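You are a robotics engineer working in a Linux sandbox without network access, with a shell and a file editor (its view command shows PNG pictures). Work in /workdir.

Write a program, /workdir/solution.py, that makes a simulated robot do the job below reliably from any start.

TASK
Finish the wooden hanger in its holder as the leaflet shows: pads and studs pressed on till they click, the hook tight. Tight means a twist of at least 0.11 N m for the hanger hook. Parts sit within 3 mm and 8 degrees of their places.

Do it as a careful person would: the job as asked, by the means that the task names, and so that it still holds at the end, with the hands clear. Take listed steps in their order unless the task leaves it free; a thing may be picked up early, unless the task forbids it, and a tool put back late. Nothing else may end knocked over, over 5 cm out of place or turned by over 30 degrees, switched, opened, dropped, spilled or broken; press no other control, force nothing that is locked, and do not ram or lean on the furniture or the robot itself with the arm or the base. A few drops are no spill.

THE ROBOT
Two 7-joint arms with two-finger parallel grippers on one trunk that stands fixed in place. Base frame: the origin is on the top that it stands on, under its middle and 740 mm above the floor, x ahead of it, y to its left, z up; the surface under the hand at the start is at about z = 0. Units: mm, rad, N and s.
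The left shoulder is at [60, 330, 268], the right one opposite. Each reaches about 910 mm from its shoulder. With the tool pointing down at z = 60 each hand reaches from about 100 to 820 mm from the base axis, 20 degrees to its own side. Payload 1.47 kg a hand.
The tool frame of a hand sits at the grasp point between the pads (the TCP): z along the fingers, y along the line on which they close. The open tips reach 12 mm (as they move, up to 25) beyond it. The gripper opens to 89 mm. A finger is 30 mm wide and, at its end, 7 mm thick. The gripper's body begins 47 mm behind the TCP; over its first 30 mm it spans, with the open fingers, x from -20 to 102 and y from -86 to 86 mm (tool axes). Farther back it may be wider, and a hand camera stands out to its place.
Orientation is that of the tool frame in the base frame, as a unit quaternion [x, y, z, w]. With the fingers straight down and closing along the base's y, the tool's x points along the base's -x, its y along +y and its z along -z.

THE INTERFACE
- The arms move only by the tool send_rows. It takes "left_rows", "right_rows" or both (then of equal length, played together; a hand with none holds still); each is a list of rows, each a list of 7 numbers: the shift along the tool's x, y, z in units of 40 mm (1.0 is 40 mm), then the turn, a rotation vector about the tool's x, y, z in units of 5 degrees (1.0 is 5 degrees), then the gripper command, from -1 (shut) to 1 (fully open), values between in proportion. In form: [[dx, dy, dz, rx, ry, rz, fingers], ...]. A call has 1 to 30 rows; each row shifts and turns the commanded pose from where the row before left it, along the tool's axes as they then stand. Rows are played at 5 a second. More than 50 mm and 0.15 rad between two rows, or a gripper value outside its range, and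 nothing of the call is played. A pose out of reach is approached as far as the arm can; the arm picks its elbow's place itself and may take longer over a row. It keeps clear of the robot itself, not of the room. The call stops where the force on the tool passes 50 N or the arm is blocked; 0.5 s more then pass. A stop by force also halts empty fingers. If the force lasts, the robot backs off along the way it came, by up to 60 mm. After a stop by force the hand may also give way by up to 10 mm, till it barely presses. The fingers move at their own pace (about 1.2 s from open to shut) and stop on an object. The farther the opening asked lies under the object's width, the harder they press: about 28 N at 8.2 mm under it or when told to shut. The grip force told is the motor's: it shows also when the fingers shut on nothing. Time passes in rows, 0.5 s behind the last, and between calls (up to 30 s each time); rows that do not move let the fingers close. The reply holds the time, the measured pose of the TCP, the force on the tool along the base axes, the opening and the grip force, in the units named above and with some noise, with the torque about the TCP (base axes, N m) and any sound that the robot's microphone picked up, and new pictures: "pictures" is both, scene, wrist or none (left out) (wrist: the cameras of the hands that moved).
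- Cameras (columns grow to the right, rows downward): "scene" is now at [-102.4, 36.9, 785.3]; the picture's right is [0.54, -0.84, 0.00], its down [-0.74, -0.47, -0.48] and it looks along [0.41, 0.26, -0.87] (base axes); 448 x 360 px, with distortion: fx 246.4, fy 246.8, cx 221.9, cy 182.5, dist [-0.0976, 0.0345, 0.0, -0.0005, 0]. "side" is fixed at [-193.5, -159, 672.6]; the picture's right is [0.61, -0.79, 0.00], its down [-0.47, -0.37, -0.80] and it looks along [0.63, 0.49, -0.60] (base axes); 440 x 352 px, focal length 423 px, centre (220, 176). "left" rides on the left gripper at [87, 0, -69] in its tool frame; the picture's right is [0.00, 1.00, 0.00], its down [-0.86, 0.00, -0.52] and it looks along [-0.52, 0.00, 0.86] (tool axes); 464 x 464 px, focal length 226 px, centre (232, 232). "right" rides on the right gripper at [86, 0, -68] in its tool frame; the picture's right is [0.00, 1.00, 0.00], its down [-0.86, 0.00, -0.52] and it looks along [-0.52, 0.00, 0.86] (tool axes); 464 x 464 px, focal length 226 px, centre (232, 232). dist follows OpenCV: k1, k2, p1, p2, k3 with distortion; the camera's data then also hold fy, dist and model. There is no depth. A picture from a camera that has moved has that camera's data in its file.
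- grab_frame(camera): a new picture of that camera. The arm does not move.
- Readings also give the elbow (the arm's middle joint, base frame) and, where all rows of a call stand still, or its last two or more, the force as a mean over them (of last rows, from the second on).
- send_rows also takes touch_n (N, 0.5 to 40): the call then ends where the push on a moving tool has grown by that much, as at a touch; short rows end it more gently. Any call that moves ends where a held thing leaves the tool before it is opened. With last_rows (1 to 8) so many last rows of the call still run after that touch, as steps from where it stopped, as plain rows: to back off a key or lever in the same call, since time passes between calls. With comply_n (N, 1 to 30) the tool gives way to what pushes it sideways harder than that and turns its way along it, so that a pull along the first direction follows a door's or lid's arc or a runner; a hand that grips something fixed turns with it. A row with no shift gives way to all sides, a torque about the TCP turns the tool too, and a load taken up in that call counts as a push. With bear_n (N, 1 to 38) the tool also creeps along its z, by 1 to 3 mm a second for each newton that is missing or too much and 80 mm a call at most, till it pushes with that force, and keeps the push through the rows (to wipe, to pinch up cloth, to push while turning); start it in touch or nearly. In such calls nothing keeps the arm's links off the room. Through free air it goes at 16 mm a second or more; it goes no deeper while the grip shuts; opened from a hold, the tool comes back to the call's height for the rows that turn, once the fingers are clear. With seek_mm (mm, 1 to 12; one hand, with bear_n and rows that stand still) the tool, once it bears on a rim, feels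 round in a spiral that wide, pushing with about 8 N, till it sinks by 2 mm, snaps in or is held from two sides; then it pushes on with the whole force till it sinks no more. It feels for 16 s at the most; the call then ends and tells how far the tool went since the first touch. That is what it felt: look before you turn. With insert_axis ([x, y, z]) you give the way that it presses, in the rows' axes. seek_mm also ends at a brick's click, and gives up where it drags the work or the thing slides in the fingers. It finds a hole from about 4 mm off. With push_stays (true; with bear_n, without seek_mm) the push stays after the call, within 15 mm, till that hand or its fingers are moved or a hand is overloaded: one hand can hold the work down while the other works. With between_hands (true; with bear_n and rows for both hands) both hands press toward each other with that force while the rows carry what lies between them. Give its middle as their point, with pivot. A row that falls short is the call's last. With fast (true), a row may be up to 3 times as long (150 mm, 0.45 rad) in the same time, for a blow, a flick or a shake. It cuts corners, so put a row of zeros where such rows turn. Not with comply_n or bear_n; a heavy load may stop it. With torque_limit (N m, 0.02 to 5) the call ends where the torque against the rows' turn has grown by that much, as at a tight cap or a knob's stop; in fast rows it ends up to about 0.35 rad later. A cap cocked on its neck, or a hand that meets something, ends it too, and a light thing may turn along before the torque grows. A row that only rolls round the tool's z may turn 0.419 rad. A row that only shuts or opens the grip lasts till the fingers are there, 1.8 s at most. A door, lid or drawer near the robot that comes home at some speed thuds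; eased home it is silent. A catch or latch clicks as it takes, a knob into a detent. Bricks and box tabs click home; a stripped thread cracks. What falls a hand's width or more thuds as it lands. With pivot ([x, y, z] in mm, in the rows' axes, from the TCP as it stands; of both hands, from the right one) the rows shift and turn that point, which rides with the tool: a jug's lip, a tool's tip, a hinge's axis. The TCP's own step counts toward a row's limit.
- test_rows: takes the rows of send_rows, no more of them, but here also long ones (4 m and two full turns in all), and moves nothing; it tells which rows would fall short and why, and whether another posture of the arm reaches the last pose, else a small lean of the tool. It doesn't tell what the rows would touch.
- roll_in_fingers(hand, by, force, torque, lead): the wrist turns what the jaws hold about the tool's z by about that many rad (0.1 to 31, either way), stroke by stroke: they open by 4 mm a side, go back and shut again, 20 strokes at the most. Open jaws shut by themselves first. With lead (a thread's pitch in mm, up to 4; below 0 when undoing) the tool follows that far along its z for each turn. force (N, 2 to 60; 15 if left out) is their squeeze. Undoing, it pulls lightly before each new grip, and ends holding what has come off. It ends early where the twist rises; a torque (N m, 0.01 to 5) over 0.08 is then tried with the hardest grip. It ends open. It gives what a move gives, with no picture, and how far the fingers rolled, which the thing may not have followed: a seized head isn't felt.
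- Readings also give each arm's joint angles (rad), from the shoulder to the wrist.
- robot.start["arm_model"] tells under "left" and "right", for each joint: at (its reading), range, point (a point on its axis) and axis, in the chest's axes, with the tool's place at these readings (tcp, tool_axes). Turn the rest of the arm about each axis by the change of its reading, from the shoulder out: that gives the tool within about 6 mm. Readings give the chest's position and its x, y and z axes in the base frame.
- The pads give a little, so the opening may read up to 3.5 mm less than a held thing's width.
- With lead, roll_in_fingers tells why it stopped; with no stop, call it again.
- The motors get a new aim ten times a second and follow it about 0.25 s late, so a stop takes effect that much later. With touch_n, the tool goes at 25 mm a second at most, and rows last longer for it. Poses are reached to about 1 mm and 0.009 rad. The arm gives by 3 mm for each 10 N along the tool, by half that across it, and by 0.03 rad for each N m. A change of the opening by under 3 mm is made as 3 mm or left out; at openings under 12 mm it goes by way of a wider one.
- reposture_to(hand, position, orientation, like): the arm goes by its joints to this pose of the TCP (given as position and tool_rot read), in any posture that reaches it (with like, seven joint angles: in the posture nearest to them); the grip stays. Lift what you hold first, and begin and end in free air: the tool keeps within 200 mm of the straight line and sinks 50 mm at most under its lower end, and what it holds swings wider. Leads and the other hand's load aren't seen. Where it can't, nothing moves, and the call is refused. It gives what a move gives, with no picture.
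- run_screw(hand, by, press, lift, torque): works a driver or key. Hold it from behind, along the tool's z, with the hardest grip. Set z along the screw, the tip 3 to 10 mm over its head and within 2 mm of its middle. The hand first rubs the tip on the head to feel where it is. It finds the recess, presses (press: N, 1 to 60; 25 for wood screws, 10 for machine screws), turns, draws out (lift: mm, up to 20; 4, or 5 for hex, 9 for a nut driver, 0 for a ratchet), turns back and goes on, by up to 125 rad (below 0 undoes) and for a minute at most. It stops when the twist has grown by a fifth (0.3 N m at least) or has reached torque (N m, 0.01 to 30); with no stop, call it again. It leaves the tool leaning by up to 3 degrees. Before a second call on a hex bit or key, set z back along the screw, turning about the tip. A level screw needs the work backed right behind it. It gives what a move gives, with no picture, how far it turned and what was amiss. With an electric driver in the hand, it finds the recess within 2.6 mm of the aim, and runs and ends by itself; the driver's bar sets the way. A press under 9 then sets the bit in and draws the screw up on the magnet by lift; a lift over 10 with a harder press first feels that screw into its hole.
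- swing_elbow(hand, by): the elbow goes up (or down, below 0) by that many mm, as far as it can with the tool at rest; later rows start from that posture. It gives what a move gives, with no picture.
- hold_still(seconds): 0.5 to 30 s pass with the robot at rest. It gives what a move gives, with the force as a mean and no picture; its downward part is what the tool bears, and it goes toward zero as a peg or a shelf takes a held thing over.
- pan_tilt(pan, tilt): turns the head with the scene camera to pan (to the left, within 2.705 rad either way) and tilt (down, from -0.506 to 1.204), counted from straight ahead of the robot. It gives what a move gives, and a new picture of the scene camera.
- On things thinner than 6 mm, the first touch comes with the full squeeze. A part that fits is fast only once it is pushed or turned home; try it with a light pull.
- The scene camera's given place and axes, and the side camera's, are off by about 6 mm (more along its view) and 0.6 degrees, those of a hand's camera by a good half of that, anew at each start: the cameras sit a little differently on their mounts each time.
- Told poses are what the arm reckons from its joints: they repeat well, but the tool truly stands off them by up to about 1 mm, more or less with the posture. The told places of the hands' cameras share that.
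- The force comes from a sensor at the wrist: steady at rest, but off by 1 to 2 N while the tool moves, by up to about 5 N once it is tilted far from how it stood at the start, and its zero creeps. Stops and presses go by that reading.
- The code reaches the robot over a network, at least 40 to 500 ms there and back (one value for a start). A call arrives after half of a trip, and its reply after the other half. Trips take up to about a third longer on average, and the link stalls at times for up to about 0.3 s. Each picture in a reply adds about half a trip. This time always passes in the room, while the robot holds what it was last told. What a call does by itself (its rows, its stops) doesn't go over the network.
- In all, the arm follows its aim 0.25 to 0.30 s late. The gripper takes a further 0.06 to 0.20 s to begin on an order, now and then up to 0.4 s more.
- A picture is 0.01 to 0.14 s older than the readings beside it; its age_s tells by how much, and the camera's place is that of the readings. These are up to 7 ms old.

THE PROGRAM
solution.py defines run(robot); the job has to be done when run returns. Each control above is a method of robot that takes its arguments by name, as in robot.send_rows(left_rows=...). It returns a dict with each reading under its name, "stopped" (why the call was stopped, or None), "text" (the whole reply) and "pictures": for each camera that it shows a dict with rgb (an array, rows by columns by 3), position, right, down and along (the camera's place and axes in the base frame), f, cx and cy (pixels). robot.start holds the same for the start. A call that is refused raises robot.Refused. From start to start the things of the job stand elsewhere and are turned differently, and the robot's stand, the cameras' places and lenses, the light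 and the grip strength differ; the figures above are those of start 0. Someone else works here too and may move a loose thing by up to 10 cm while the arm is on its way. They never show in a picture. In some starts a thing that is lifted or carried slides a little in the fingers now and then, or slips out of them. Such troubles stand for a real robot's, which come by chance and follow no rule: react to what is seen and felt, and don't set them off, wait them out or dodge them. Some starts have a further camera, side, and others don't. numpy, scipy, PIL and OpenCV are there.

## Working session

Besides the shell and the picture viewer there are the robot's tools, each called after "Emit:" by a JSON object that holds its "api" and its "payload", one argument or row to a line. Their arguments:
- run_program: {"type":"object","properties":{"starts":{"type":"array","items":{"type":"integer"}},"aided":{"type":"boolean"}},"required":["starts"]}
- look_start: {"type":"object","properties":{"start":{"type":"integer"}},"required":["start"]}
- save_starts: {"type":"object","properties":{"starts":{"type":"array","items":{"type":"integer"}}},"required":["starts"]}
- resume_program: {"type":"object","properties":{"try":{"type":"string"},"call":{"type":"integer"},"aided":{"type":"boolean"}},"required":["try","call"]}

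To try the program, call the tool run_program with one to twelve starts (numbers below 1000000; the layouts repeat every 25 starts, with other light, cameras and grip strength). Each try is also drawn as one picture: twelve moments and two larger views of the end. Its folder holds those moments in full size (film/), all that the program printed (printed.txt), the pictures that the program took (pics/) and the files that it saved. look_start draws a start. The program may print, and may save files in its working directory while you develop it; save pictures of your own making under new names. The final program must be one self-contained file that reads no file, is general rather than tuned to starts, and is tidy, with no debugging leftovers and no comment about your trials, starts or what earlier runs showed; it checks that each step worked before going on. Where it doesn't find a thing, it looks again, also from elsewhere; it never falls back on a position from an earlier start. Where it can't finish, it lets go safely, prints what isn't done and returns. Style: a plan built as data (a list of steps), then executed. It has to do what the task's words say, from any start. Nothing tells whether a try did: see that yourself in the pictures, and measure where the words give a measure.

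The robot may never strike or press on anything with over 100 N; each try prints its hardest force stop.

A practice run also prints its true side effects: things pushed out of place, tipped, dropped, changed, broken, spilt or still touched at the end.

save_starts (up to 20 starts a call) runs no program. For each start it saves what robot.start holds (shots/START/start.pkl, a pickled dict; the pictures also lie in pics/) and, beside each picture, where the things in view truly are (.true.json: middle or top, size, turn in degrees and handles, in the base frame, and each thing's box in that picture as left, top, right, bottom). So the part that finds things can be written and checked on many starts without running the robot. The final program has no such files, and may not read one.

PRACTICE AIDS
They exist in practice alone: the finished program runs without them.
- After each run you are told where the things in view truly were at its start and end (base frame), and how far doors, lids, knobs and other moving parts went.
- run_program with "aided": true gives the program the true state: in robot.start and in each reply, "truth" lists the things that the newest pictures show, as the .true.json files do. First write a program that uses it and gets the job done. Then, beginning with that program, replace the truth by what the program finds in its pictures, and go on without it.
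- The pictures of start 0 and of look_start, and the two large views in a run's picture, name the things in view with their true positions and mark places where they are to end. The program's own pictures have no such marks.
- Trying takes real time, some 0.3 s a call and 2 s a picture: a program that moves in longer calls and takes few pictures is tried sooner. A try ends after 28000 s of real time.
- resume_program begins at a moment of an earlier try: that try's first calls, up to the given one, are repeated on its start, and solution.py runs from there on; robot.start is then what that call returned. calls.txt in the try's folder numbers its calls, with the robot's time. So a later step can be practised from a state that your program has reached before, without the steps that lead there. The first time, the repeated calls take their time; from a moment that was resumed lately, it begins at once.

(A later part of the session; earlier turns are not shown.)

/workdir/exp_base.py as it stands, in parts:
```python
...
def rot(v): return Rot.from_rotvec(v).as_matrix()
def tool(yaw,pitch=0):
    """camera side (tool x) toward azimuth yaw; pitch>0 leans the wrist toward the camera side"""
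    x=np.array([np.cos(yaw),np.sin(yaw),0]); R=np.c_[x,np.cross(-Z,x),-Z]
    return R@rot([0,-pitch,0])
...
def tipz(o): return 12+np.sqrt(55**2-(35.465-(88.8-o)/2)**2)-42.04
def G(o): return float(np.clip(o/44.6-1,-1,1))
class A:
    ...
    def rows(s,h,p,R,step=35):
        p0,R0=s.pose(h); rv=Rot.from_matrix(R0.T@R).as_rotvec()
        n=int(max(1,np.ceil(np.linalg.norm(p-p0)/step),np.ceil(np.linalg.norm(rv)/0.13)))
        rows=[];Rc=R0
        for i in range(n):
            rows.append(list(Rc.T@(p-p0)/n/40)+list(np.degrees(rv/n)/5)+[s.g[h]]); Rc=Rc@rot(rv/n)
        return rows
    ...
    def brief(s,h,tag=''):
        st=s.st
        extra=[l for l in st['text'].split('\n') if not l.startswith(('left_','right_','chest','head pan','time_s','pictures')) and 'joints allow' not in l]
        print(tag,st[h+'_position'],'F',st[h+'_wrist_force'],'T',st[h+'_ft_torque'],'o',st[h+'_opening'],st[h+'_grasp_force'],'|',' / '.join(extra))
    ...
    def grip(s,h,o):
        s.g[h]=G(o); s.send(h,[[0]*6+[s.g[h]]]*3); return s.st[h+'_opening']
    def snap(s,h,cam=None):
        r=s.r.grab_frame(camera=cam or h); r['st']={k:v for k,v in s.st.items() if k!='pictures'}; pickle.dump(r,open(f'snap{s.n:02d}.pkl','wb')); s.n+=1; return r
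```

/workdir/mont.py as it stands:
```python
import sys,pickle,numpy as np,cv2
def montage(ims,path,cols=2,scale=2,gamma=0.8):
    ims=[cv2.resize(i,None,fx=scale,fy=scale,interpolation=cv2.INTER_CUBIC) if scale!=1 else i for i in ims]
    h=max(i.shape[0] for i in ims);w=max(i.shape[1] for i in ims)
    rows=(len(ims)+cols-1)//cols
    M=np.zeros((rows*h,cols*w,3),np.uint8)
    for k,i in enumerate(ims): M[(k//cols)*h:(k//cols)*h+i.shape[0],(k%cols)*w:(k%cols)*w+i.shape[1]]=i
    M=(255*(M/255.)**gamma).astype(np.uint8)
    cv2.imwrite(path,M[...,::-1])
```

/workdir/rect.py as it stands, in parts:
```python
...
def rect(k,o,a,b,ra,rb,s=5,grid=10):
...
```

```bash
cd /workdir; cat $(ls -d runs/*/ | tail -1)printed.txt | cut -c1-700
```

```text
zero [379.5, 330.4, 200.2] [0.0, 1.0, 0.0, -0.001] [-0.829, -0.67, 0.737, 2.56, 0.473, 1.157, 2.728] 5.8
zero [379.5, 330.4, 200.2] [0.0, 1.0, 0.0, -0.001] [-0.829, -0.67, 0.737, 2.56, 0.473, 1.157, 2.728] 6.6
zero [379.5, 330.4, 200.2] [0.0, 1.0, 0.0, -0.001] [-0.829, -0.67, 0.737, 2.56, 0.473, 1.157, 2.728] 7.5
x-.3 [379.5, 330.4, 200.2] [0.0, 1.0, 0.0, -0.001] [-0.829, -0.67, 0.737, 2.56, 0.473, 1.157, 2.728] 8.3
x-.3 [379.5, 330.4, 200.2] [0.0, 1.0, 0.0, -0.001] [-0.829, -0.67, 0.737, 2.56, 0.473, 1.157, 2.728] 9.2
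x-.3 [379.5, 330.4, 200.2] [0.0, 1.0, 0.0, -0.001] [-0.829, -0.67, 0.737, 2.56, 0.473, 1.157, 2.728] 10.1
x-.3 [378.6, 329.9, 200.0] [0.0, 1.0, 0.0, 0.0] [-0.826, -0.674, 0.735, 2.564, 0.475, 1.159, 2.728] 10.9
x-.3 [378.6, 329.9, 200.0] [0.0, 1.0, 0.0, -0.001] [-0.826, -0.674, 0.735, 2.564, 0.475, 1.159, 2.728] 11.8
x-.3 [378.6, 329.9, 200.0] [0.0, 1.0, 0.0, -0.001] [-0.826, -0.674, 0.735, 2.564, 0.475, 1.159, 2.728] 12.7
x-.3 [378.6, 329.9, 200.0] [0.0, 1.0, 0.0, -0.001] [-0.826, -0.674, 0.735, 2.564, 0.475, 1.159, 2.728] 13.5
x-.3 [377.2, 330.1, 199.8] [0.0, 1.0, 0.0, -0.001] [-0.824, -0.679, 0.731, 2.567, 0.475, 1.161, 2.724] 14.4
z-.3 [377.4, 330.1, 199.9] [0.0, 1.0, 0.0, -0.001] [-0.824, -0.679, 0.731, 2.567, 0.475, 1.161, 2.724] 15.3
z-.3 [377.3, 330.1, 199.9] [0.0, 1.0, 0.0, -0.001] [-0.824, -0.679, 0.731, 2.567, 0.475, 1.161, 2.724] 16.1
z-.3 [377.3, 330.1, 199.9] [0.0, 1.0, 0.0, -0.001] [-0.824, -0.679, 0.731, 2.567, 0.475, 1.161, 2.724] 17.0
z-.3 [377.5, 330.0, 198.9] [0.0, 1.0, 0.0, -0.001] [-0.824, -0.677, 0.733, 2.569, 0.476, 1.157, 2.724] 17.9
z-.3 [377.5, 330.0, 199.0] [0.0, 1.0, 0.0, -0.001] [-0.824, -0.677, 0.733, 2.569, 0.476, 1.157, 2.724] 18.7
rx.2 [377.5, 330.0, 199.0] [0.0, 1.0, 0.0, -0.001] [-0.824, -0.677, 0.733, 2.569, 0.476, 1.157, 2.724] 19.6
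rx.2 [377.5, 329.9, 198.9] [0.0, 1.0, -0.004, 0.002] [-0.82, -0.679, 0.726, 2.573, 0.483, 1.155, 2.719] 20.4
rx.2 [377.6, 330.3, 198.9] [0.0, 1.0, -0.006, -0.002] [-0.826, -0.67, 0.726, 2.567, 0.478, 1.161, 2.719] 21.3
rx.2 [377.6, 330.1, 198.9] [0.0, 1.0, -0.006, -0.002] [-0.826, -0.67, 0.726, 2.567, 0.48, 1.161, 2.719] 22.2
[ 85.88173273   0.35480181 -70.26636535] [-0.51712794  0.00248382  0.85597024]
[ 85.88173273   0.35480181 -70.26636535] [-0.51712794  0.00248382  0.85597024]
ok {'stopped': None, 'every row is in reach': '', 'pictures': {}} 
   TEXT every row is in reach
near {'stopped': None, 'left hand would fall short': "row 1 (row 1: the arm would meet the robot's body; short by 58.0 mm and 0.0 rad; no clear posture reaches the last pose from here; it does with the tool turned by [0.0, 0.262, 0.0] rad about the base axes)", 'pictures': {}} 
   TEXT left hand would fall short: row 1 (row 1: the arm would meet the robot's body; short by 58.0 mm and 0.0 rad; no clear posture reaches the last pose from here; it does with the tool turned by [0.0, 0.262, 0.0] rad about the base axes)
nearer {'stopped': None, 'left hand would fall short': "row 1 (row 1: the arm would meet the robot's body; short by 125.0 mm and 0.0 rad; no clear posture reaches the last pose from here)", 'pictures': {}} 
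   TEXT left hand would fall short: row 1 (row 1: the arm would meet the robot's body; short by 125.0 mm and 0.0 rad; no clear posture reaches the last pose from here)
nearer tilted {'stopped': None, 'left hand would fall short': "row 1 (row 1: the arm would meet the robot's body; short by 9.0 mm and 0.017 rad; no clear posture reaches the last pose from here; it does with the tool turned by [-0.14, 0.192, 0.122] rad about the base axes)", 'pictures': {}} 
   TEXT left hand would fall short: row 1 (row 1: the arm would meet the robot's body; short by 9.0 mm and 0.017 rad; no clear posture reaches the last pose from here; it does with the tool turned by [-0.14, 0.192, 0.122] rad about the base axes)
nearer tilted cam out {'stopped': None, 'every row is in reach': '', 'pictures': {}} 
   TEXT every row is in reach
turn {'stopped': None, 'every row is in reach': '', 'pictures': {}} 
   TEXT every row is in reach
turn {'stopped': None, 'left hand would fall short': 'row 1 (row 1: joint 2, 7 at its end (1 is at the shoulder); short by 3.0 mm and 1.902 rad; another posture of the arm reaches the last pose)', 'pictures': {}} 
   TEXT left hand would fall short: row 1 (row 1: joint 2, 7 at its end (1 is at the shoulder); short by 3.0 mm and 1.902 rad; another posture of the arm reaches the last pose)
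far {'stopped': None, 'left hand would fall short': 'row 1 (row 1: joint 1, 7 at its end (1 is at the shoulder); short by 141.0 mm and 0.0 rad; no clear posture reaches the last pose from here)', 'pictures': {}} 
   TEXT left hand would fall short: row 1 (row 1: joint 1, 7 at its end (1 is at the shoulder); short by 141.0 mm and 0.0 rad; no clear posture reaches the last pose from here)
 [379.9, 330.1, 300.1] F [0.0, -0.4, 0.2] T [0.05, 0.0, 0.0] o 88.8 0.1 | 
rep [379.9, 330.1, 300.1] [1.0, 0.0, -0.001, 0.001] [1.066, -0.829, -0.74, 2.299, -0.518, 1.529, 0.538] 28.3
 [380.4, 330.2, 300.0] F [0.0, 0.1, -0.2] T [-0.02, 0.01, 0.0] o 88.8 0.1 | 
rep [380.4, 330.2, 300.0] [0.707, 0.707, 0.0, 0.001] [-1.152, -0.887, 0.773, 2.293, 0.574, 1.569, 0.972] 31.6
 [379.9, 329.6, 299.9] F [0.0, 0.3, 0.1] T [-0.06, 0.0, 0.01] o 88.8 0.0 | 
rep [379.9, 329.6, 299.9] [-0.002, 1.0, 0.001, 0.0] [-0.283, -0.562, 0.222, 2.334, 0.119, 1.36, 3.026] 34.8
 [249.9, 249.6, 60.1] F [0.0, -0.1, -0.2] T [0.0, 0.01, 0.0] o 88.8 0.2 | 
rep [249.9, 249.6, 60.1] [0.001, 1.0, 0.001, 0.0] [1.051, -0.899, -0.955, 3.089, -0.922, 0.932, -2.145] 41.4
 [250.2, 250.6, 300.2] F [-0.1, 0.1, -0.2] T [-0.03, -0.01, 0.0] o 88.8 0.1 | 
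rep [250.2, 250.6, 300.2] [0.0, 1.0, -0.001, 0.002] [1.031, -1.079, -0.354, 2.55, -0.312, 1.635, -2.306] 43.0
```

```bash
cd /workdir; cat > r2.py <<'E'
from rect import *
def ax(d): d=np.radians(d); return np.array([np.cos(d),np.sin(d),0])
z=np.array([0,0,1.])
t=np.radians(7); s=ax(47)*np.cos(t)-z*np.sin(t); c=np.array([382,224,7.])-41*s
ims=[rect(k,c,s,ax(137),(-8,92),(-28,28),s=8,grid=5) for k in (5,8,10)]
c=np.array([294,221,8.])+12.5*ax(-5)
im2=[rect(k,c,ax(175),ax(265),(-6,31),(-14,14),s=16,grid=5) for k in (10,8,11)]
cv2.imwrite('v/a.png',np.hstack([np.vstack(ims),np.vstack(im2)])[...,::-1])
E
python3 r2.py
```

```text
(no output)
```

View /workdir/v/a.png

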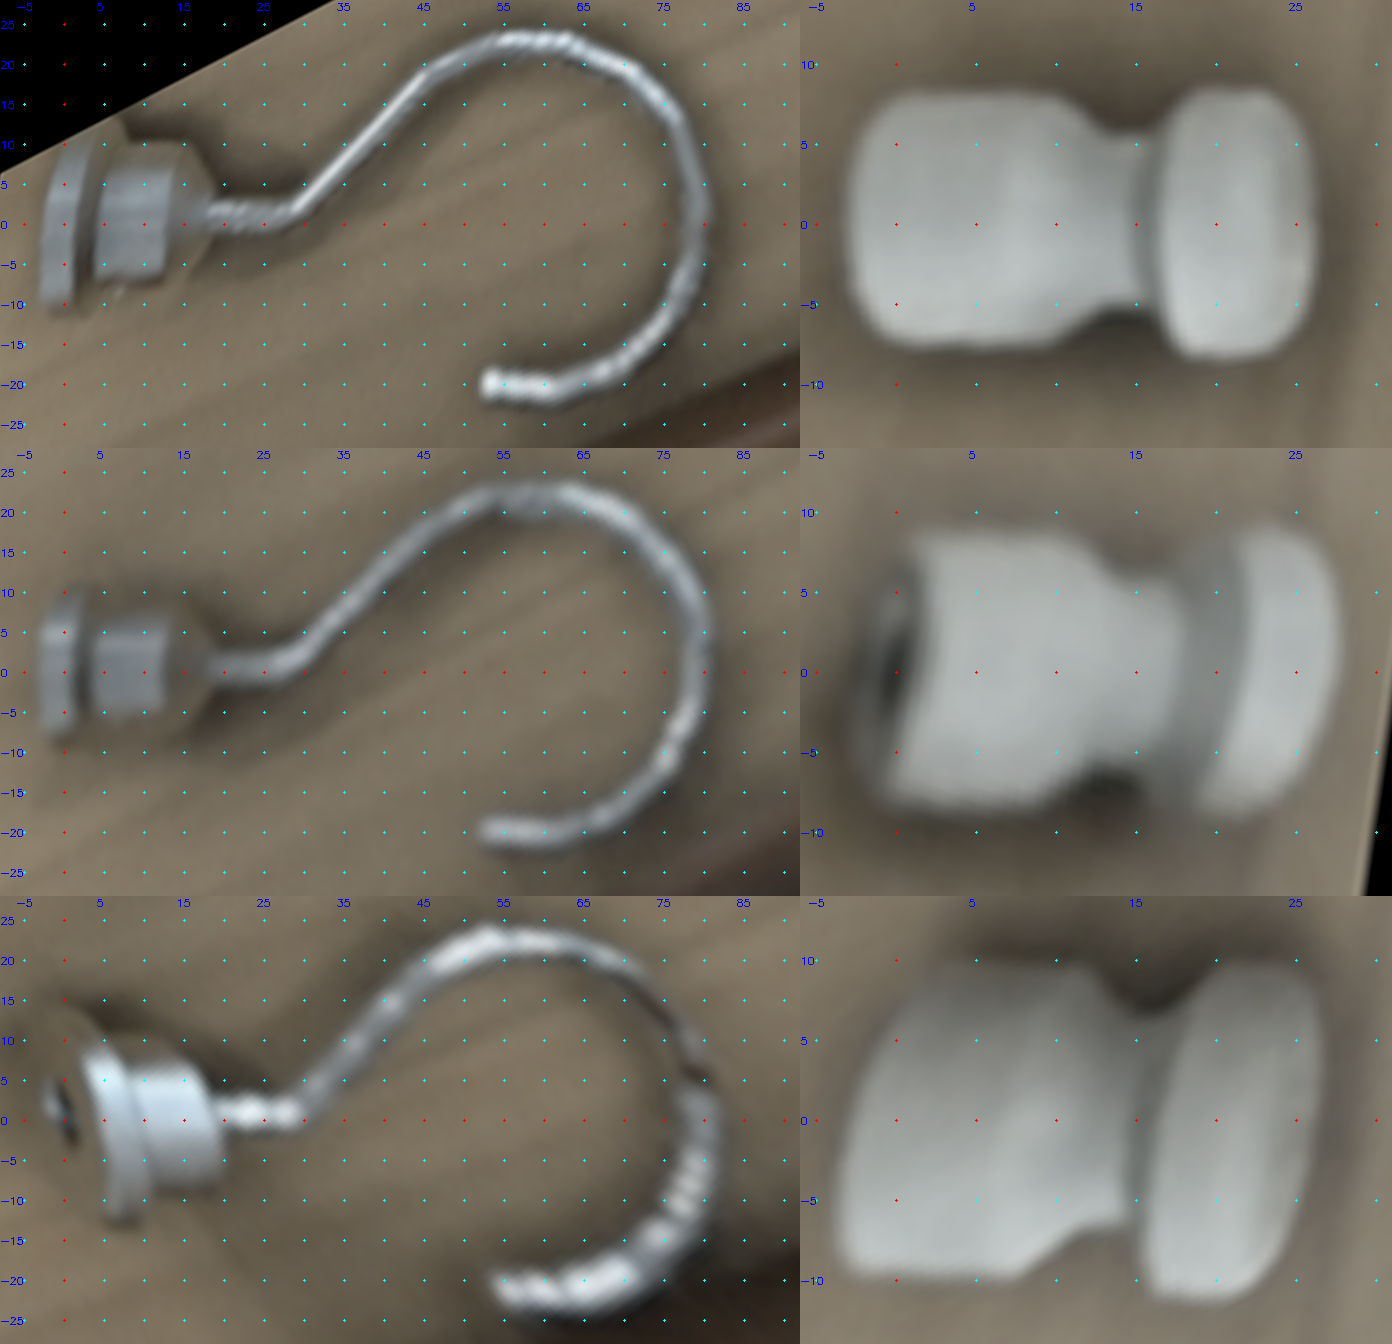

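```bash
cd /workdir; cat >> exp_base.py <<'E'
class B(A):
    def __init__(s,robot):
        A.__init__(s,robot); s.cmd={h:s.meas(h) for h in ('left','right')}
        for h in s.g: s.g[h]=G(s.st[h+'_opening']) if s.st[h+'_grasp_force']<3 else -1
    def meas(s,h): return A.pose(s,h)
    def pose(s,h): return s.cmd[h]
    def send(s,h,rows,**k):
        A.send(s,h,rows,**k); p,R=s.cmd[h]
        for r in rows: p=p+R@np.array(r[:3])*40; R=R@rot(np.radians(5)*np.array(r[3:6]))
        s.cmd[h]=(p,R)
        if s.st['stopped'] or 'bear_n' in k: s.cmd[h]=s.meas(h)
        return s.st
    def move(s,h,p,R=None,step=35,quiet=True,**k):
        p=np.array(p,float)
        if R is None: R=s.pose(h)[1]
        s.send(h,s.rows(h,p,R,step)+[[0]*6+[s.g[h]]]*(0 if 'touch_n' in k else 1),**k)
        p1,R1=s.meas(h)
        if not quiet or s.st['stopped'] or np.linalg.norm(p1-p)>1.5: s.brief(h,f"move {p.round(1)}")
    def rep(s,h,p,R,like=None):
        k={'like':like} if like is not None else {}
        s.st=s.r.reposture_to(hand=h,position=[float(x) for x in p],orientation=[float(x) for x in Rot.from_matrix(R).as_quat()],**k)
        s.cmd[h]=(np.array(p,float),R); print('rep',s.st[h+'_position'],s.st[h+'_joint angles'],s.st['stopped'])
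    def over(s,h,p,R,zs=260,like=None,back=40):
        q=s.pose(h)[0].copy()
        if q[2]<zs: q[2]=zs; s.move(h,q)
        s.rep(h,[p[0],p[1],zs],R,like); s.move(h,np.array(p)+Z*back,R)
    def truth(s,cam='side'):
        r=s.r.grab_frame(camera=cam); print('  truth',[(t['name'].split()[-1],t['centre'],t.get('yaw'),t.get('tilt')) for t in r['truth'] if 'shirt' not in t['name'] and 'leaf' not in t['name']])
def ax(d): d=np.radians(d); return np.array([np.cos(d),np.sin(d),0])
rad=np.radians
def corner_tcp(A_pt,R,o):
    """TCP so that the lowest tip corner lies at A_pt"""
    sx=-1 if R[2,0]>0 else 1
    if abs(R[2,0])<1e-3: sx=0
    return np.array(A_pt)-R@np.array([15*sx,0,tipz(o)])
E
cat exp_base.py > solution.py; cat >> solution.py <<'E'
def run(robot):
    a=B(robot); h='left'
    a.move('right',[380,-250,330.])
    u=ax(-104); n=ax(-14); c=np.array([448,189,0.])-0.6*u
    # table height by touch
    R=tool(rad(180)); a.grip(h,16); a.over(h,[330,300,25],R,back=10)
    a.move(h,[330,300,18],R,step=3,touch_n=3); a.brief(h,'table')
    a.move(h,[330,300,60],R)
    # pad
    a.grip(h,55); R=tool(rad(33)); p=np.array([333,385,8+tipz(36)]); a.over(h,p,R); a.snap(h); a.move(h,p,R); a.grip(h,0); a.brief(h,'pad grip')
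    a.move(h,p+Z*60); a.snap(h)
    R=tool(rad(76)); p=c-124*u+Z*(40+8+tipz(36)); a.over(h,p,R,back=20,zs=180); a.snap(h)
    for i in range(24):
        a.move(h,p+Z*(19-i)); a.brief(h,f'pad {19-i}')
        if a.st[h+'_wrist_force'][2]>36 or a.st['stopped']: break
    a.snap(h); a.grip(h,55); a.move(h,p+Z*60); a.snap(h); a.truth()
    # stud
    hd=ax(-73); foot=np.array([205,100,0.])-12.5*hd
    R=tool(rad(107),rad(-60)); p=corner_tcp(foot+hd*16+Z*1.5,R,16); a.grip(h,32); a.over(h,p,R); a.snap(h); a.move(h,p,R,quiet=False); a.snap(h); a.grip(h,0); a.brief(h,'stud grip')
    a.move(h,p+Z*40); a.snap(h)
    F=R.T@(foot+Z*8-p)
    R=tool(rad(-20),rad(30)); p=np.array([300,100,0.])-R@F; a.move(h,a.pose(h)[0]+Z*100); a.over(h,p,R,zs=160,back=6); a.snap(h)
    a.move(h,p-Z*2,R,step=2,touch_n=2); a.brief(h,f'stand {p}'); a.grip(h,32); a.move(h,a.pose(h)[0]+Z*60); a.snap(h); a.truth()
    R=tool(rad(-104)); p=np.array([300,100,4+tipz(16)]); a.over(h,p,R,zs=120); a.snap(h); a.move(h,p,R); a.grip(h,0); a.brief(h,'stud grip2'); a.move(h,p+Z*40); a.snap(h)
    p=c+67*u+Z*(78+4+tipz(16)); a.over(h,p,R,zs=200,back=12); a.snap(h)
    for i in range(24):
        a.move(h,p+Z*(11-i)); a.brief(h,f'stud {11-i}')
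        if a.st[h+'_wrist_force'][2]>36 or a.st['stopped']: break
    a.snap(h); a.grip(h,32); a.move(h,p+Z*60); a.snap(h); a.truth()
E
cat > last.sh <<'E'
#!/bin/bash
cat $(ls -d /workdir/runs/*/ | tail -1)printed.txt | cut -c1-${1:-300}
E
chmod +x last.sh
```

```text
(no output)
```

Emit:
{"api": "run_program", "payload": {
  "starts": [0],
  "aided": true
}}

```text
start 0: the program ran to its end; ended at 133 s after 108 calls; force stops 0; side effects: none; picture: runs/006_start0/film.png
truly, at the start (base frame, mm): size ring middle [333.0, 132.0, 8.0], turned -180.0 degrees; shoulder pad middle [246.0, 373.0, 15.0], turned -76.0 degrees; strap stud middle [205.0, 100.0, 8.0], turned 107.0 degrees; shoulder pad middle [333.0, 385.0, 15.0], turned -147.0 degrees; strap stud middle [294.0, 221.0, 8.0], turned -5.0 degrees; hanger hook middle [382.0, 224.0, 7.0], turned 137.0 degrees; small wooden hanger middle [448.0, 189.0, 75.0], turned -104.0 degrees; hanger leaflet middle [611.0, 125.0, 133.0], turned -111.0 degrees
truly, at the end (base frame, mm): size ring middle [333.0, 132.0, 8.0], turned -180.0 degrees; shoulder pad middle [246.0, 373.0, 15.0], turned -76.0 degrees; strap stud middle [432.0, 124.0, 91.0], turned -21.0 degrees; shoulder pad middle [478.0, 310.0, 54.0], turned -104.0 degrees; strap stud middle [294.0, 221.0, 8.0], turned -5.0 degrees; hanger hook middle [382.0, 224.0, 7.0], turned 137.0 degrees; small wooden hanger middle [448.0, 190.0, 75.0], turned -104.0 degrees; hanger leaflet middle [611.0, 125.0, 133.0], turned -111.0 degrees; small blue t-shirt middle [330.0, -326.0, 24.0], its own corners (two of the hem, then the upper outer ends) [[319.0, -301.0, 2.0], [289.0, -247.0, 3.0], [311.0, -244.0, 4.0], [374.0, -383.0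, 1.0]], the middle of its top edge [366.0, -212.0, 2.0], 26% lying open
 15.7 28.3 | 
stud -1 [432.7, 124.3, 108.7] F [-1.5, 0.2, 7.0] T [0.0, 0.03, 0.01] o 15.7 28.3 | 
move [431.9 124.6 105. ] [432.7, 124.2, 108.7] F [-1.5, 1.4, 9.2] T [0.05, 0.02, 0.0] o 15.7 27.7 | 
stud -2 [432.7, 124.2, 108.7] F [-1.5, 1.4, 9.2] T [0.05, 0.02, 0.0] o 15.7 27.7 | 
move [431.9 124.6 104. ] [433.0, 124.0, 108.4] F [-3.4, 1.3, 12.2] T [0.03, 0.08, 0.0] o 15.7 27.6 | 
stud -3 [433.0, 124.0, 108.4] F [-3.4, 1.3, 12.2] T [0.03, 0.08, 0.0] o 15.7 27.6 | 
move [431.9 124.6 103. ] [432.6, 124.4, 107.5] F [-3.9, 2.2, 12.5] T [0.12, 0.11, 0.01] o 15.7 28.2 | heard: snap
stud -4 [432.6, 124.4, 107.5] F [-3.9, 2.2, 12.5] T [0.12, 0.11, 0.01] o 15.7 28.2 | heard: snap
move [431.9 124.6 102. ] [432.7, 124.4, 107.5] F [-5.4, 1.8, 14.8] T [0.09, 0.17, 0.02] o 15.7 28.1 | 
stud -5 [432.7, 124.4, 107.5] F [-5.4, 1.8, 14.8] T [0.09, 0.17, 0.02] o 15.7 28.1 | 
move [431.9 124.6 101. ] [432.7, 124.4, 107.4] F [-5.2, 2.9, 17.1] T [0.17, 0.13, 0.01] o 15.7 27.8 | 
stud -6 [432.7, 124.4, 107.4] F [-5.2, 2.9, 17.1] T [0.17, 0.13, 0.01] o 15.7 27.8 | 
move [431.9 124.6 100. ] [432.8, 124.3, 107.4] F [-6.2, 3.7, 19.6] T [0.16, 0.18, 0.01] o 15.7 27.7 | 
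stud -7 [432.8, 124.3, 107.4] F [-6.2, 3.7, 19.6] T [0.16, 0.18, 0.01] o 15.7 27.7 | 
move [431.9 124.6  99. ] [432.9, 124.3, 107.4] F [-7.5, 4.4, 22.5] T [0.17, 0.22, 0.02] o 15.7 28.0 | 
stud -8 [432.9, 124.3, 107.4] F [-7.5, 4.4, 22.5] T [0.17, 0.22, 0.02] o 15.7 28.0 | 
move [431.9 124.6  98. ] [432.6, 124.0, 107.0] F [-8.2, 4.6, 23.4] T [0.15, 0.24, 0.02] o 15.7 28.1 | 
stud -9 [432.6, 124.0, 107.0] F [-8.2, 4.6, 23.4] T [0.15, 0.24, 0.02] o 15.7 28.1 | 
move [431.9 124.6  97. ] [432.6, 123.9, 106.5] F [-8.3, 4.8, 23.3] T [0.12, 0.23, 0.02] o 15.7 27.5 | 
stud -10 [432.6, 123.9, 106.5] F [-8.3, 4.8, 23.3] T [0.12, 0.23, 0.02] o 15.7 27.5 | 
move [431.9 124.6  96. ] [432.9, 124.0, 105.2] F [-9.9, 4.0, 23.7] T [0.13, 0.26, 0.02] o 15.7 27.4 | 
stud -11 [432.9, 124.0, 105.2] F [-9.9, 4.0, 23.7] T [0.13, 0.26, 0.02] o 15.7 27.4 | 
move [431.9 124.6  95. ] [432.7, 123.7, 103.6] F [-9.9, 4.3, 23.5] T [0.11, 0.27, 0.03] o 15.7 27.9 | 
stud -12 [432.7, 123.7, 103.6] F [-9.9, 4.3, 23.5] T [0.11, 0.27, 0.03] o 15.7 27.9 | 
  truth [('ring', [333.0, 132.0, 8.0], -180.0, 0), ('pad', [246.0, 373.0, 15.0], -76.0, 0), ('stud', [432.0, 124.0, 91.0], -21.0, 0), ('pad', [478.0, 310.0, 54.0], -104.0, 0), ('stud', [294.0, 221.0, 8.0], -5.0, 89), ('hook', [382.0, 224.0, 7.0], 137.0, 97), ('hanger', [448.0, 190.0, 75.0], -104.0, 0)]
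```

```bash
cd /workdir; ./last.sh 330
```

```text
move [ 380. -250.  330.] [381.0, -251.0, 329.1] F [0.3, -0.2, -0.1] T [0.02, 0.05, 0.0] o 88.8 0.0 | 
rep [329.9, 299.6, 259.4] [-0.937, -1.058, 0.71, 2.517, 0.606, 1.555, 2.599] None
move [330. 300.  18.] [330.0, 300.2, 24.9] F [-0.2, -0.3, 0.4] T [0.05, -0.01, 0.01] o 16.0 0.0 | stopped in row 6 (left hand): the force on the tool changed by as much as was asked; the commanded pose now lies on the row's line, as far along as the tool got
table [330.0, 300.2, 24.9] F [-0.2, -0.3, 0.4] T [0.05, -0.01, 0.01] o 16.0 0.0 | stopped in row 6 (left hand): the force on the tool changed by as much as was asked; the commanded pose now lies on the row's line, as far along as the tool got
rep [333.0, 385.0, 259.3] [0.904, -1.068, -0.745, 2.496, -0.637, 1.571, 1.061] None
pad grip [332.7, 385.4, 32.5] F [-0.2, 0.1, -0.1] T [-0.01, -0.04, 0.01] o 36.0 27.3 | 
rep [477.4, 310.2, 180.4] [0.159, -0.115, -0.108, 2.311, -0.017, 0.944, 1.388] None
pad 19 [478.7, 309.2, 90.8] F [-0.1, -0.2, -0.5] T [0.02, -0.01, 0.01] o 36.0 27.4 | 
pad 18 [478.2, 309.7, 90.4] F [0.0, -0.1, -0.2] T [0.01, -0.01, 0.0] o 36.0 27.0 | 
pad 17 [478.2, 309.7, 89.4] F [0.0, -0.3, -0.5] T [0.03, -0.01, 0.01] o 36.0 27.9 | 
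pad 16 [478.2, 309.7, 88.1] F [-0.3, 0.0, -0.2] T [-0.01, -0.05, 0.0] o 36.0 27.1 | 
pad 15 [478.2, 309.5, 87.0] F [-0.1, 0.1, -0.1] T [-0.02, -0.01, 0.0] o 36.0 27.1 | 
pad 14 [478.0, 309.7, 86.1] F [0.1, -0.3, -0.2] T [0.05, 0.03, 0.0] o 36.0 27.3 | 
pad 13 [478.2, 309.6, 85.1] F [-0.3, 0.1, -0.2] T [-0.02, -0.04, 0.01] o 36.0 27.4 | 
pad 12 [478.1, 309.9, 83.7] F [-0.1, 0.0, -0.1] T [0.0, -0.02, 0.0] o 36.0 26.8 | 
pad 11 [478.0, 309.6, 82.9] F [0.2, -0.4, 0.0] T [0.06, 0.03, 0.01] o 36.0 27.1 | 
pad 10 [478.0, 309.6, 82.9] F [0.0, -0.2, 0.0] T [0.03, -0.01, 0.0] o 36.0 26.9 | 
pad 9 [478.5, 309.7, 81.6] F [-0.2, -0.4, 0.1] T [0.06, -0.02, 0.0] o 36.0 27.5 | 
pad 8 [478.3, 309.7, 80.4] F [-0.4, -0.1, -0.3] T [0.02, -0.06, 0.0] o 36.0 27.5 | 
pad 7 [478.3, 309.9, 79.3] F [-0.4, -0.1, -0.3] T [0.02, -0.06, 0.0] o 36.0 27.3 | 
pad 6 [478.1, 309.6, 78.5] F [-0.4, -0.2, -0.1] T [0.02, -0.06, 0.0] o 36.0 27.3 | 
pad 5 [478.2, 309.7, 77.3] F [-0.1, -0.2, -0.1] T [0.02, -0.01, 0.01] o 36.0 27.9 | 
pad 4 [478.1, 309.7, 76.3] F [0.1, 0.1, -0.4] T [-0.02, 0.01, 0.01] o 36.0 27.1 | 
pad 3 [478.2, 309.8, 75.2] F [-0.1, 0.2, 0.1] T [-0.03, -0.02, 0.02] o 36.0 27.6 | 
pad 2 [478.3, 309.7, 74.2] F [0.0, 0.1, 0.0] T [-0.02, 0.0, 0.01] o 36.0 27.6 | 
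pad 1 [478.2, 309.7, 73.0] F [-0.1, 0.2, -0.2] T [-0.03, -0.02, 0.01] o 36.0 27.5 | 
pad 0 [478.1, 309.9, 71.9] F [-0.1, 0.2, -0.1] T [-0.03, -0.02, 0.01] o 36.0 27.5 | 
pad -1 [478.4, 309.9, 71.5] F [0.1, 0.0, 0.8] T [0.0, -0.02, 0.0] o 36.0 27.5 | 
pad -2 [478.5, 309.9, 71.4] F [-0.4, 0.1, 2.3] T [0.0, -0.04, 0.01] o 36.0 27.2 | 
move [478.1 309.9  69.2] [478.8, 309.9, 71.4] F [-1.7, 0.3, 4.7] T [0.0, 0.0, 0.01] o 36.0 27.4 | 
pad -3 [478.8, 309.9, 71.4] F [-1.7, 0.3, 4.7] T [0.0, 0.0, 0.01] o 36.0 27.4 | 
move [478.1 309.9  68.2] [478.9, 310.0, 71.4] F [-2.9, 0.4, 6.8] T [-0.01, 0.05, -0.01] o 36.0 27.3 | 
pad -4 [478.9, 310.0, 71.4] F [-2.9, 0.4, 6.8] T [-0.01, 0.05, -0.01] o 36.0 27.3 | 
  truth [('ring', [333.0, 132.0, 8.0], -180.0, 0), ('pad', [246.0, 373.0, 15.0], -76.0, 0), ('stud', [205.0, 100.0, 8.0], 107.0, 89), ('pad', [479.0, 309.0, 54.0], -104.0, 0), ('stud', [294.0, 221.0, 8.0], -5.0, 89), ('hook', [382.0, 224.0, 7.0], 137.0, 97), ('hanger', [448.0, 189.0, 75.0], -104.0, 0)]
rep [210.5, 83.1, 260.4] [-0.866, -0.935, 1.618, 1.806, 0.19, 2.15, 2.238] None
move [210.1  83.2  27. ] [210.8, 82.9, 26.9] F [-0.3, -0.1, 0.1] T [0.02, -0.02, 0.0] o 31.2 0.0 | 
stud grip [210.7, 82.9, 27.0] F [0.2, 0.0, 0.4] T [-0.03, 0.0, 0.04] o 16.0 28.4 | 
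rep [318.1, 93.7, 159.8] [0.463, 0.098, 0.187, 2.122, 0.133, 1.431, 0.257] None
move [317.8  93.5  28.1] [317.6, 93.6, 31.3] F [0.0, -0.3, 0.6] T [0.04, -0.01, 0.0] o 16.0 27.3 | stopped in row 5 (left hand): the force on the tool changed by as much as was asked; the commanded pose now lies on the row's line, as far along as the tool got
stand [317.82259272  93.51310675  30.10911084] [317.6, 93.6, 31.3] F [0.0, -0.3, 0.6] T [0.04, -0.01, 0.0] o 16.0 27.3 | stopped in row 5 (left hand): the force on the tool changed by as much as was asked; the commanded pose now lies on the row's line, as far along as the tool got
  truth [('ring', [333.0, 132.0, 8.0], -180.0, 0), ('pad', [246.0, 373.0, 15.0], -76.0, 0), ('stud', [300.0, 99.0, 13.0], -20.0, 0), ('pad', [479.0, 309.0, 54.0], -104.0, 0), ('stud', [294.0, 221.0, 8.0], -5.0, 89), ('hook', [382.0, 224.0, 7.0], 137.0, 97), ('hanger', [448.0, 189.0, 75.0], -104.0, 0)]
rep [300.2, 99.5, 120.2] [1.412, -0.363, -0.665, 2.67, -0.311, 0.785, -0.815] None
stud grip2 [300.4, 99.5, 29.4] F [0.0, 0.4, 0.1] T [-0.07, 0.0, 0.01] o 15.7 27.5 | 
rep [432.3, 124.5, 200.1] [1.424, -0.182, -0.883, 2.248, -0.164, 1.018, -1.182] None
stud 11 [431.7, 124.8, 117.9] F [-0.1, -0.3, -0.1] T [0.04, 0.0, 0.0] o 15.7 27.3 | 
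stud 10 [431.8, 124.7, 116.9] F [0.0, -0.1, -0.2] T [0.01, -0.01, 0.0] o 15.7 27.5 | 
stud 9 [431.8, 124.7, 115.8] F [-0.3, -0.2, -0.2] T [0.03, -0.04, 0.0] o 15.7 27.9 | 
stud 8 [431.8, 124.7, 115.9] F [-0.1, 0.1, -0.5] T [-0.01, -0.02, 0.0] o 15.7 28.4 | 
stud 7 [431.9, 124.5, 114.5] F [0.1, 0.1, -0.4] T [-0.02, 0.01, 0.0] o 15.7 27.7 | 
stud 6 [431.8, 124.6, 113.6] F [-0.4, -0.1, -0.2] T [0.0, -0.06, 0.01] o 15.7 27.8 | 
stud 5 [431.8, 124.8, 112.5] F [-0.2, 0.1, -0.2] T [-0.02, -0.02, 0.0] o 15.7 27.3 | 
stud 4 [431.8, 124.5, 111.4] F [-0.1, 0.1, 0.0] T [-0.02, -0.02, 0.01] o 15.7 27.8 | 
stud 3 [431.5, 124.7, 110.3] F [-0.2, 0.0, -0.1] T [-0.01, -0.03, 0.01] o 15.7 27.9 | 
stud 2 [431.6, 124.8, 109.3] F [-0.2, 0.0, 0.1] T [-0.01, -0.03, 0.01] o 15.7 27.8 | 
stud 1 [431.9, 124.6, 108.8] F [-0.3, 0.0, 2.6] T [0.03, 0.01, 0.0] o 15.7 28.4 | 
move [431.9 124.6 107. ] [432.5, 124.3, 108.8] F [-1.0, 0.4, 5.0] T [0.02, 0.01, 0.0] o 15.7 27.7 | 
stud 0 [432.5, 124.3, 108.8] F [-1.0, 0.4, 5.0] T [0.02, 0.01, 0.0] o 15.7 27.7 | 
move [431.9 124.6 106. ] [432.7, 124.3, 108.7] F [-1.5, 0.2, 7.0] T [0.0, 0.03, 0.01] o 15.7 28.3 | 
stud -1 [432.7, 124.3, 108.7] F [-1.5, 0.2, 7.0] T [0.0, 0.03, 0.01] o 15.7 28.3 | 
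move [431.9 124.6 105. ] [432.7, 124.2, 108.7] F [-1.5, 1.4, 9.2] T [0.05, 0.02, 0.0] o 15.7 27.7 | 
stud -2 [432.7, 124.2, 108.7] F [-1.5, 1.4, 9.2] T [0.05, 0.02, 0.0] o 15.7 27.7 | 
move [431.9 124.6 104. ] [433.0, 124.0, 108.4] F [-3.4, 1.3, 12.2] T [0.03, 0.08, 0.0] o 15.7 27.6 | 
stud -3 [433.0, 124.0, 108.4] F [-3.4, 1.3, 12.2] T [0.03, 0.08, 0.0] o 15.7 27.6 | 
move [431.9 124.6 103. ] [432.6, 124.4, 107.5] F [-3.9, 2.2, 12.5] T [0.12, 0.11, 0.01] o 15.7 28.2 | heard: snap
stud -4 [432.6, 124.4, 107.5] F [-3.9, 2.2, 12.5] T [0.12, 0.11, 0.01] o 15.7 28.2 | heard: snap
move [431.9 124.6 102. ] [432.7, 124.4, 107.5] F [-5.4, 1.8, 14.8] T [0.09, 0.17, 0.02] o 15.7 28.1 | 
stud -5 [432.7, 124.4, 107.5] F [-5.4, 1.8, 14.8] T [0.09, 0.17, 0.02] o 15.7 28.1 | 
move [431.9 124.6 101. ] [432.7, 124.4, 107.4] F [-5.2, 2.9, 17.1] T [0.17, 0.13, 0.01] o 15.7 27.8 | 
stud -6 [432.7, 124.4, 107.4] F [-5.2, 2.9, 17.1] T [0.17, 0.13, 0.01] o 15.7 27.8 | 
move [431.9 124.6 100. ] [432.8, 124.3, 107.4] F [-6.2, 3.7, 19.6] T [0.16, 0.18, 0.01] o 15.7 27.7 | 
stud -7 [432.8, 124.3, 107.4] F [-6.2, 3.7, 19.6] T [0.16, 0.18, 0.01] o 15.7 27.7 | 
move [431.9 124.6  99. ] [432.9, 124.3, 107.4] F [-7.5, 4.4, 22.5] T [0.17, 0.22, 0.02] o 15.7 28.0 | 
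stud -8 [432.9, 124.3, 107.4] F [-7.5, 4.4, 22.5] T [0.17, 0.22, 0.02] o 15.7 28.0 | 
move [431.9 124.6  98. ] [432.6, 124.0, 107.0] F [-8.2, 4.6, 23.4] T [0.15, 0.24, 0.02] o 15.7 28.1 | 
stud -9 [432.6, 124.0, 107.0] F [-8.2, 4.6, 23.4] T [0.15, 0.24, 0.02] o 15.7 28.1 | 
move [431.9 124.6  97. ] [432.6, 123.9, 106.5] F [-8.3, 4.8, 23.3] T [0.12, 0.23, 0.02] o 15.7 27.5 | 
stud -10 [432.6, 123.9, 106.5] F [-8.3, 4.8, 23.3] T [0.12, 0.23, 0.02] o 15.7 27.5 | 
move [431.9 124.6  96. ] [432.9, 124.0, 105.2] F [-9.9, 4.0, 23.7] T [0.13, 0.26, 0.02] o 15.7 27.4 | 
stud -11 [432.9, 124.0, 105.2] F [-9.9, 4.0, 23.7] T [0.13, 0.26, 0.02] o 15.7 27.4 | 
move [431.9 124.6  95. ] [432.7, 123.7, 103.6] F [-9.9, 4.3, 23.5] T [0.11, 0.27, 0.03] o 15.7 27.9 | 
stud -12 [432.7, 123.7, 103.6] F [-9.9, 4.3, 23.5] T [0.11, 0.27, 0.03] o 15.7 27.9 | 
  truth [('ring', [333.0, 132.0, 8.0], -180.0, 0), ('pad', [246.0, 373.0, 15.0], -76.0, 0), ('stud', [432.0, 124.0, 91.0], -21.0, 0), ('pad', [478.0, 310.0, 54.0], -104.0, 0), ('stud', [294.0, 221.0, 8.0], -5.0, 89), ('hook', [382.0, 224.0, 7.0], 137.0, 97), ('hanger', [448.0, 190.0, 75.0], -104.0, 0)]
```

```bash
cd /workdir; cat > sn.py <<'E'
import sys,glob
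from mont import *
run=sys.argv[1]; idx=[int(i) for i in sys.argv[2].split(',')]
cols=int(sys.argv[3]) if len(sys.argv)>3 else 4
d=sorted(glob.glob('runs/*/'))[-1] if run=='last' else glob.glob(f'runs/{run}*/')[0]
I=[]
for i in idx:
    p=list(pickle.load(open(f'{d}snap{i:02d}.pkl','rb'))['pictures'].values())[0]['rgb']
    I.append(p[150:390,112:352][::-1,::-1] if p.shape[0]==464 and len(sys.argv)<5 else (p[::-1,::-1] if p.shape[0]==464 else p))
montage(I,'v/a.png',cols,1.6 if len(sys.argv)<5 else float(sys.argv[4]))
E
python3 sn.py last 0,1,2,3,5,6,7,9,10,11,12,13
```

```text
(no output)
```

View /workdir/v/a.png

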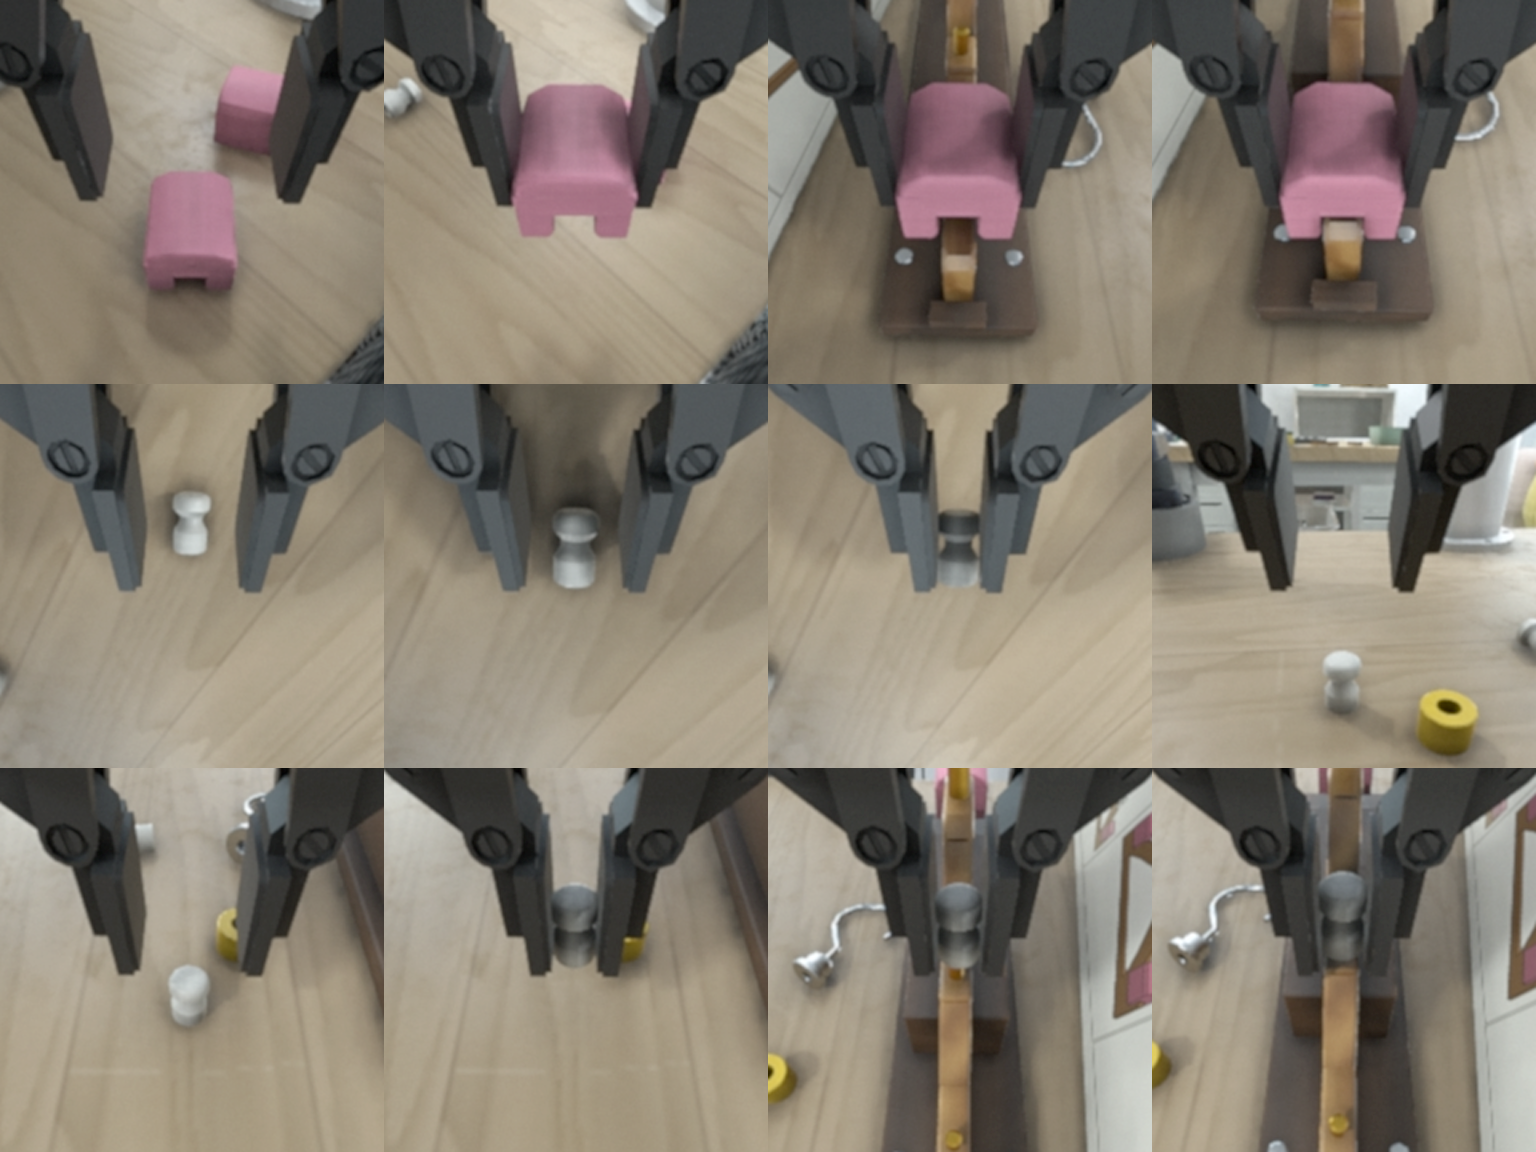

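```bash
cd /workdir; sed -i "s/if not quiet or s.st\['stopped'\] or np.linalg.norm(p1-p)>1.5: s.brief/if not quiet or ('touch_n' not in k and (s.st['stopped'] or np.linalg.norm(p1-p)>2.5)): s.brief/; s/print(tag,st\[h+'_position'\],'F'\(.*\)' \/ '.join(extra))/print(tag,st[h+'_position'],'F'\1' \/ '.join(extra).replace('the force on the tool changed by as much as was asked; the commanded pose now lies on the row\\\\'s line, as far along as the tool got','touch'))/" exp_base.py
cat exp_base.py > solution.py; cat >> solution.py <<'E'
def run(robot):
    a=B(robot); h='left'
    a.move('right',[380,-250,330.])
    u=ax(-104); n=ax(-14); c=np.array([448,189,0.])-0.6*u
    def probe(p,R,offs,up,tag):
        out=[]
        for du,dn in offs:
            q=p+du*u+dn*n
            a.move(h,q+Z*(up+5),R); a.move(h,q+Z*up,R); m0=a.meas(h)[0]-p
            a.move(h,q-Z*1,R,step=2,touch_n=3); m=a.meas(h)[0]-p
            print(tag,(du,dn),'from',round(m0@u,1),round(m0@n,1),'to',round(m@u,1),round(m@n,1),'z',round(m[2],1),a.st[h+'_wrist_force'])
            a.move(h,a.pose(h)[0]+Z*(up+2-m[2]))
    hd=ax(-73); foot=np.array([205,100,0.])-12.5*hd
    R=tool(rad(107),rad(-60)); p=corner_tcp(foot+hd*17.5+Z*1.5,R,16); a.grip(h,32); a.over(h,p,R); a.move(h,p,R); a.grip(h,0)
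    a.move(h,p+Z*40)
    F=R.T@(foot+Z*8-p)
    R=tool(rad(-20),rad(30)); p=np.array([300,100,0.])-R@F; a.move(h,a.pose(h)[0]+Z*100); a.over(h,p,R,zs=160,back=6)
    a.move(h,p-Z*2,R,step=2,touch_n=2); a.brief(h,f'stand {p}'); a.grip(h,32); a.move(h,a.pose(h)[0]+Z*60); a.truth()
    R=tool(rad(-104)); p=np.array([300,99.5,7+tipz(16)]); a.over(h,p,R,zs=120); a.move(h,p,R); a.grip(h,0); a.brief(h,'stud grip2'); a.move(h,p+Z*40); a.snap(h)
    p=c+67*u+Z*(78+7+tipz(16)); a.over(h,p,R,zs=200,back=12)
    probe(p,R,[(x,0) for x in (0.7,1.4,2,2.7,-0.7,-1.4,-2,-2.7)]+[(0,x) for x in (0.7,1.4,2,-0.7,-1.4,-2)],10,'stud'); a.snap(h)
    a.move(h,p+Z*10+u*2.5+n*1.5); a.move(h,p+u*2.5+n*1.5,step=2,touch_n=2)
    a.send(h,[[0]*6+[-1]]*3,bear_n=9,seek_mm=5); a.brief(h,f'seek {p}'); a.snap(h)
    a.grip(h,30); a.move(h,p+Z*24); a.grip(h,0); a.move(h,p+Z*10,step=2,touch_n=3); a.brief(h,'top')
    for F in (10,20,30): a.send(h,[[0]*6+[-1]]*8,bear_n=F); a.brief(h,f'bear {F}')
    a.move(h,p+Z*60); a.truth()
    # pad
    a.grip(h,55); R=tool(rad(33)); p=np.array([333,385,8+tipz(36)]); a.over(h,p,R); a.move(h,p,R); a.grip(h,0)
    a.move(h,p+Z*60)
    R=tool(rad(76)); p=c-124*u+Z*(38+8+tipz(36)); a.over(h,p,R,back=20,zs=180)
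    probe(p,R,[(x,0) for x in (0.7,1.4,2,2.7,-0.7,-1.4,-2,-2.7)]+[(0,x) for x in (1,2,3,-1,-2,-3)],16,'pad')
    a.move(h,p+Z*14); a.move(h,p,step=2,touch_n=3)
    for F in (10,15,20): a.send(h,[[0]*6+[-1]]*8,bear_n=F); a.brief(h,f'bear {F}')
    a.grip(h,55); a.move(h,p+Z*30); a.grip(h,10); a.move(h,p+Z*10,step=2,touch_n=3); a.brief(h,'top')
    for F in (20,30): a.send(h,[[0]*6+[a.g[h]]]*8,bear_n=F); a.brief(h,f'bear {F}')
    a.move(h,p+Z*60); a.truth()
    # ring
    a.grip(h,40); R=tool(rad(180)); p=np.array([333,132,3+tipz(22)]); a.over(h,p,R); a.move(h,p,R); a.grip(h,0); a.brief(h,'ring'); a.move(h,p+Z*40); a.snap(h)
    R=tool(rad(166)); p=c+Z*(110+3+tipz(22)); a.over(h,p,R,zs=200,back=32); a.snap(h)
    probe(p,R,[(x,0) for x in (0,1,2,-1,-2)]+[(0,x) for x in (1,2)],31,'ring')
    a.move(h,p+Z*31); a.move(h,p-Z,step=2,touch_n=3); a.brief(h,'ring down'); a.grip(h,40); a.move(h,p+Z*50); a.snap(h); a.truth()
    # hook: turn it on the table, stand it up, take it from above
    s=ax(47); foot=np.array([382,224,0.])-41*s
    R=tool(rad(227)); p=foot+s*2+Z*(3+tipz(22)); a.over(h,p,R); a.move(h,p,R); a.grip(h,0); a.brief(h,'hook grip'); a.move(h,p+Z*30); a.snap(h)
    R=tool(rad(107)); s=ax(-73); foot=np.array([230,120,0.]); p=foot+s*2+Z*(3+tipz(22)); a.over(h,p,R,zs=100,back=5); a.move(h,p-Z*2,step=2,touch_n=2); a.grip(h,40); a.move(h,p+Z*50); a.snap(h); a.truth()
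    R=tool(rad(107),rad(-62)); p=corner_tcp(foot+s*15.5+Z*1.5,R,18); a.over(h,p,R,zs=150); a.move(h,p,R); a.snap(h); a.grip(h,0); a.brief(h,'hook grip 2'); a.move(h,p+Z*40); a.snap(h)
    F=R.T@(foot+Z*11-p)
    R=tool(rad(-20),rad(35)); p=np.array([300,100,0.])-R@F; a.move(h,a.pose(h)[0]+Z*100); a.over(h,p,R,zs=160,back=6); a.snap(h)
    a.move(h,p-Z*2,R,step=2,touch_n=2); a.brief(h,f'stand {p}'); a.grip(h,70); a.move(h,a.pose(h)[0]-R[:,2]*50); a.snap(h); a.move(h,a.pose(h)[0]+Z*100); a.truth()
E
```

```text
(no output)
```

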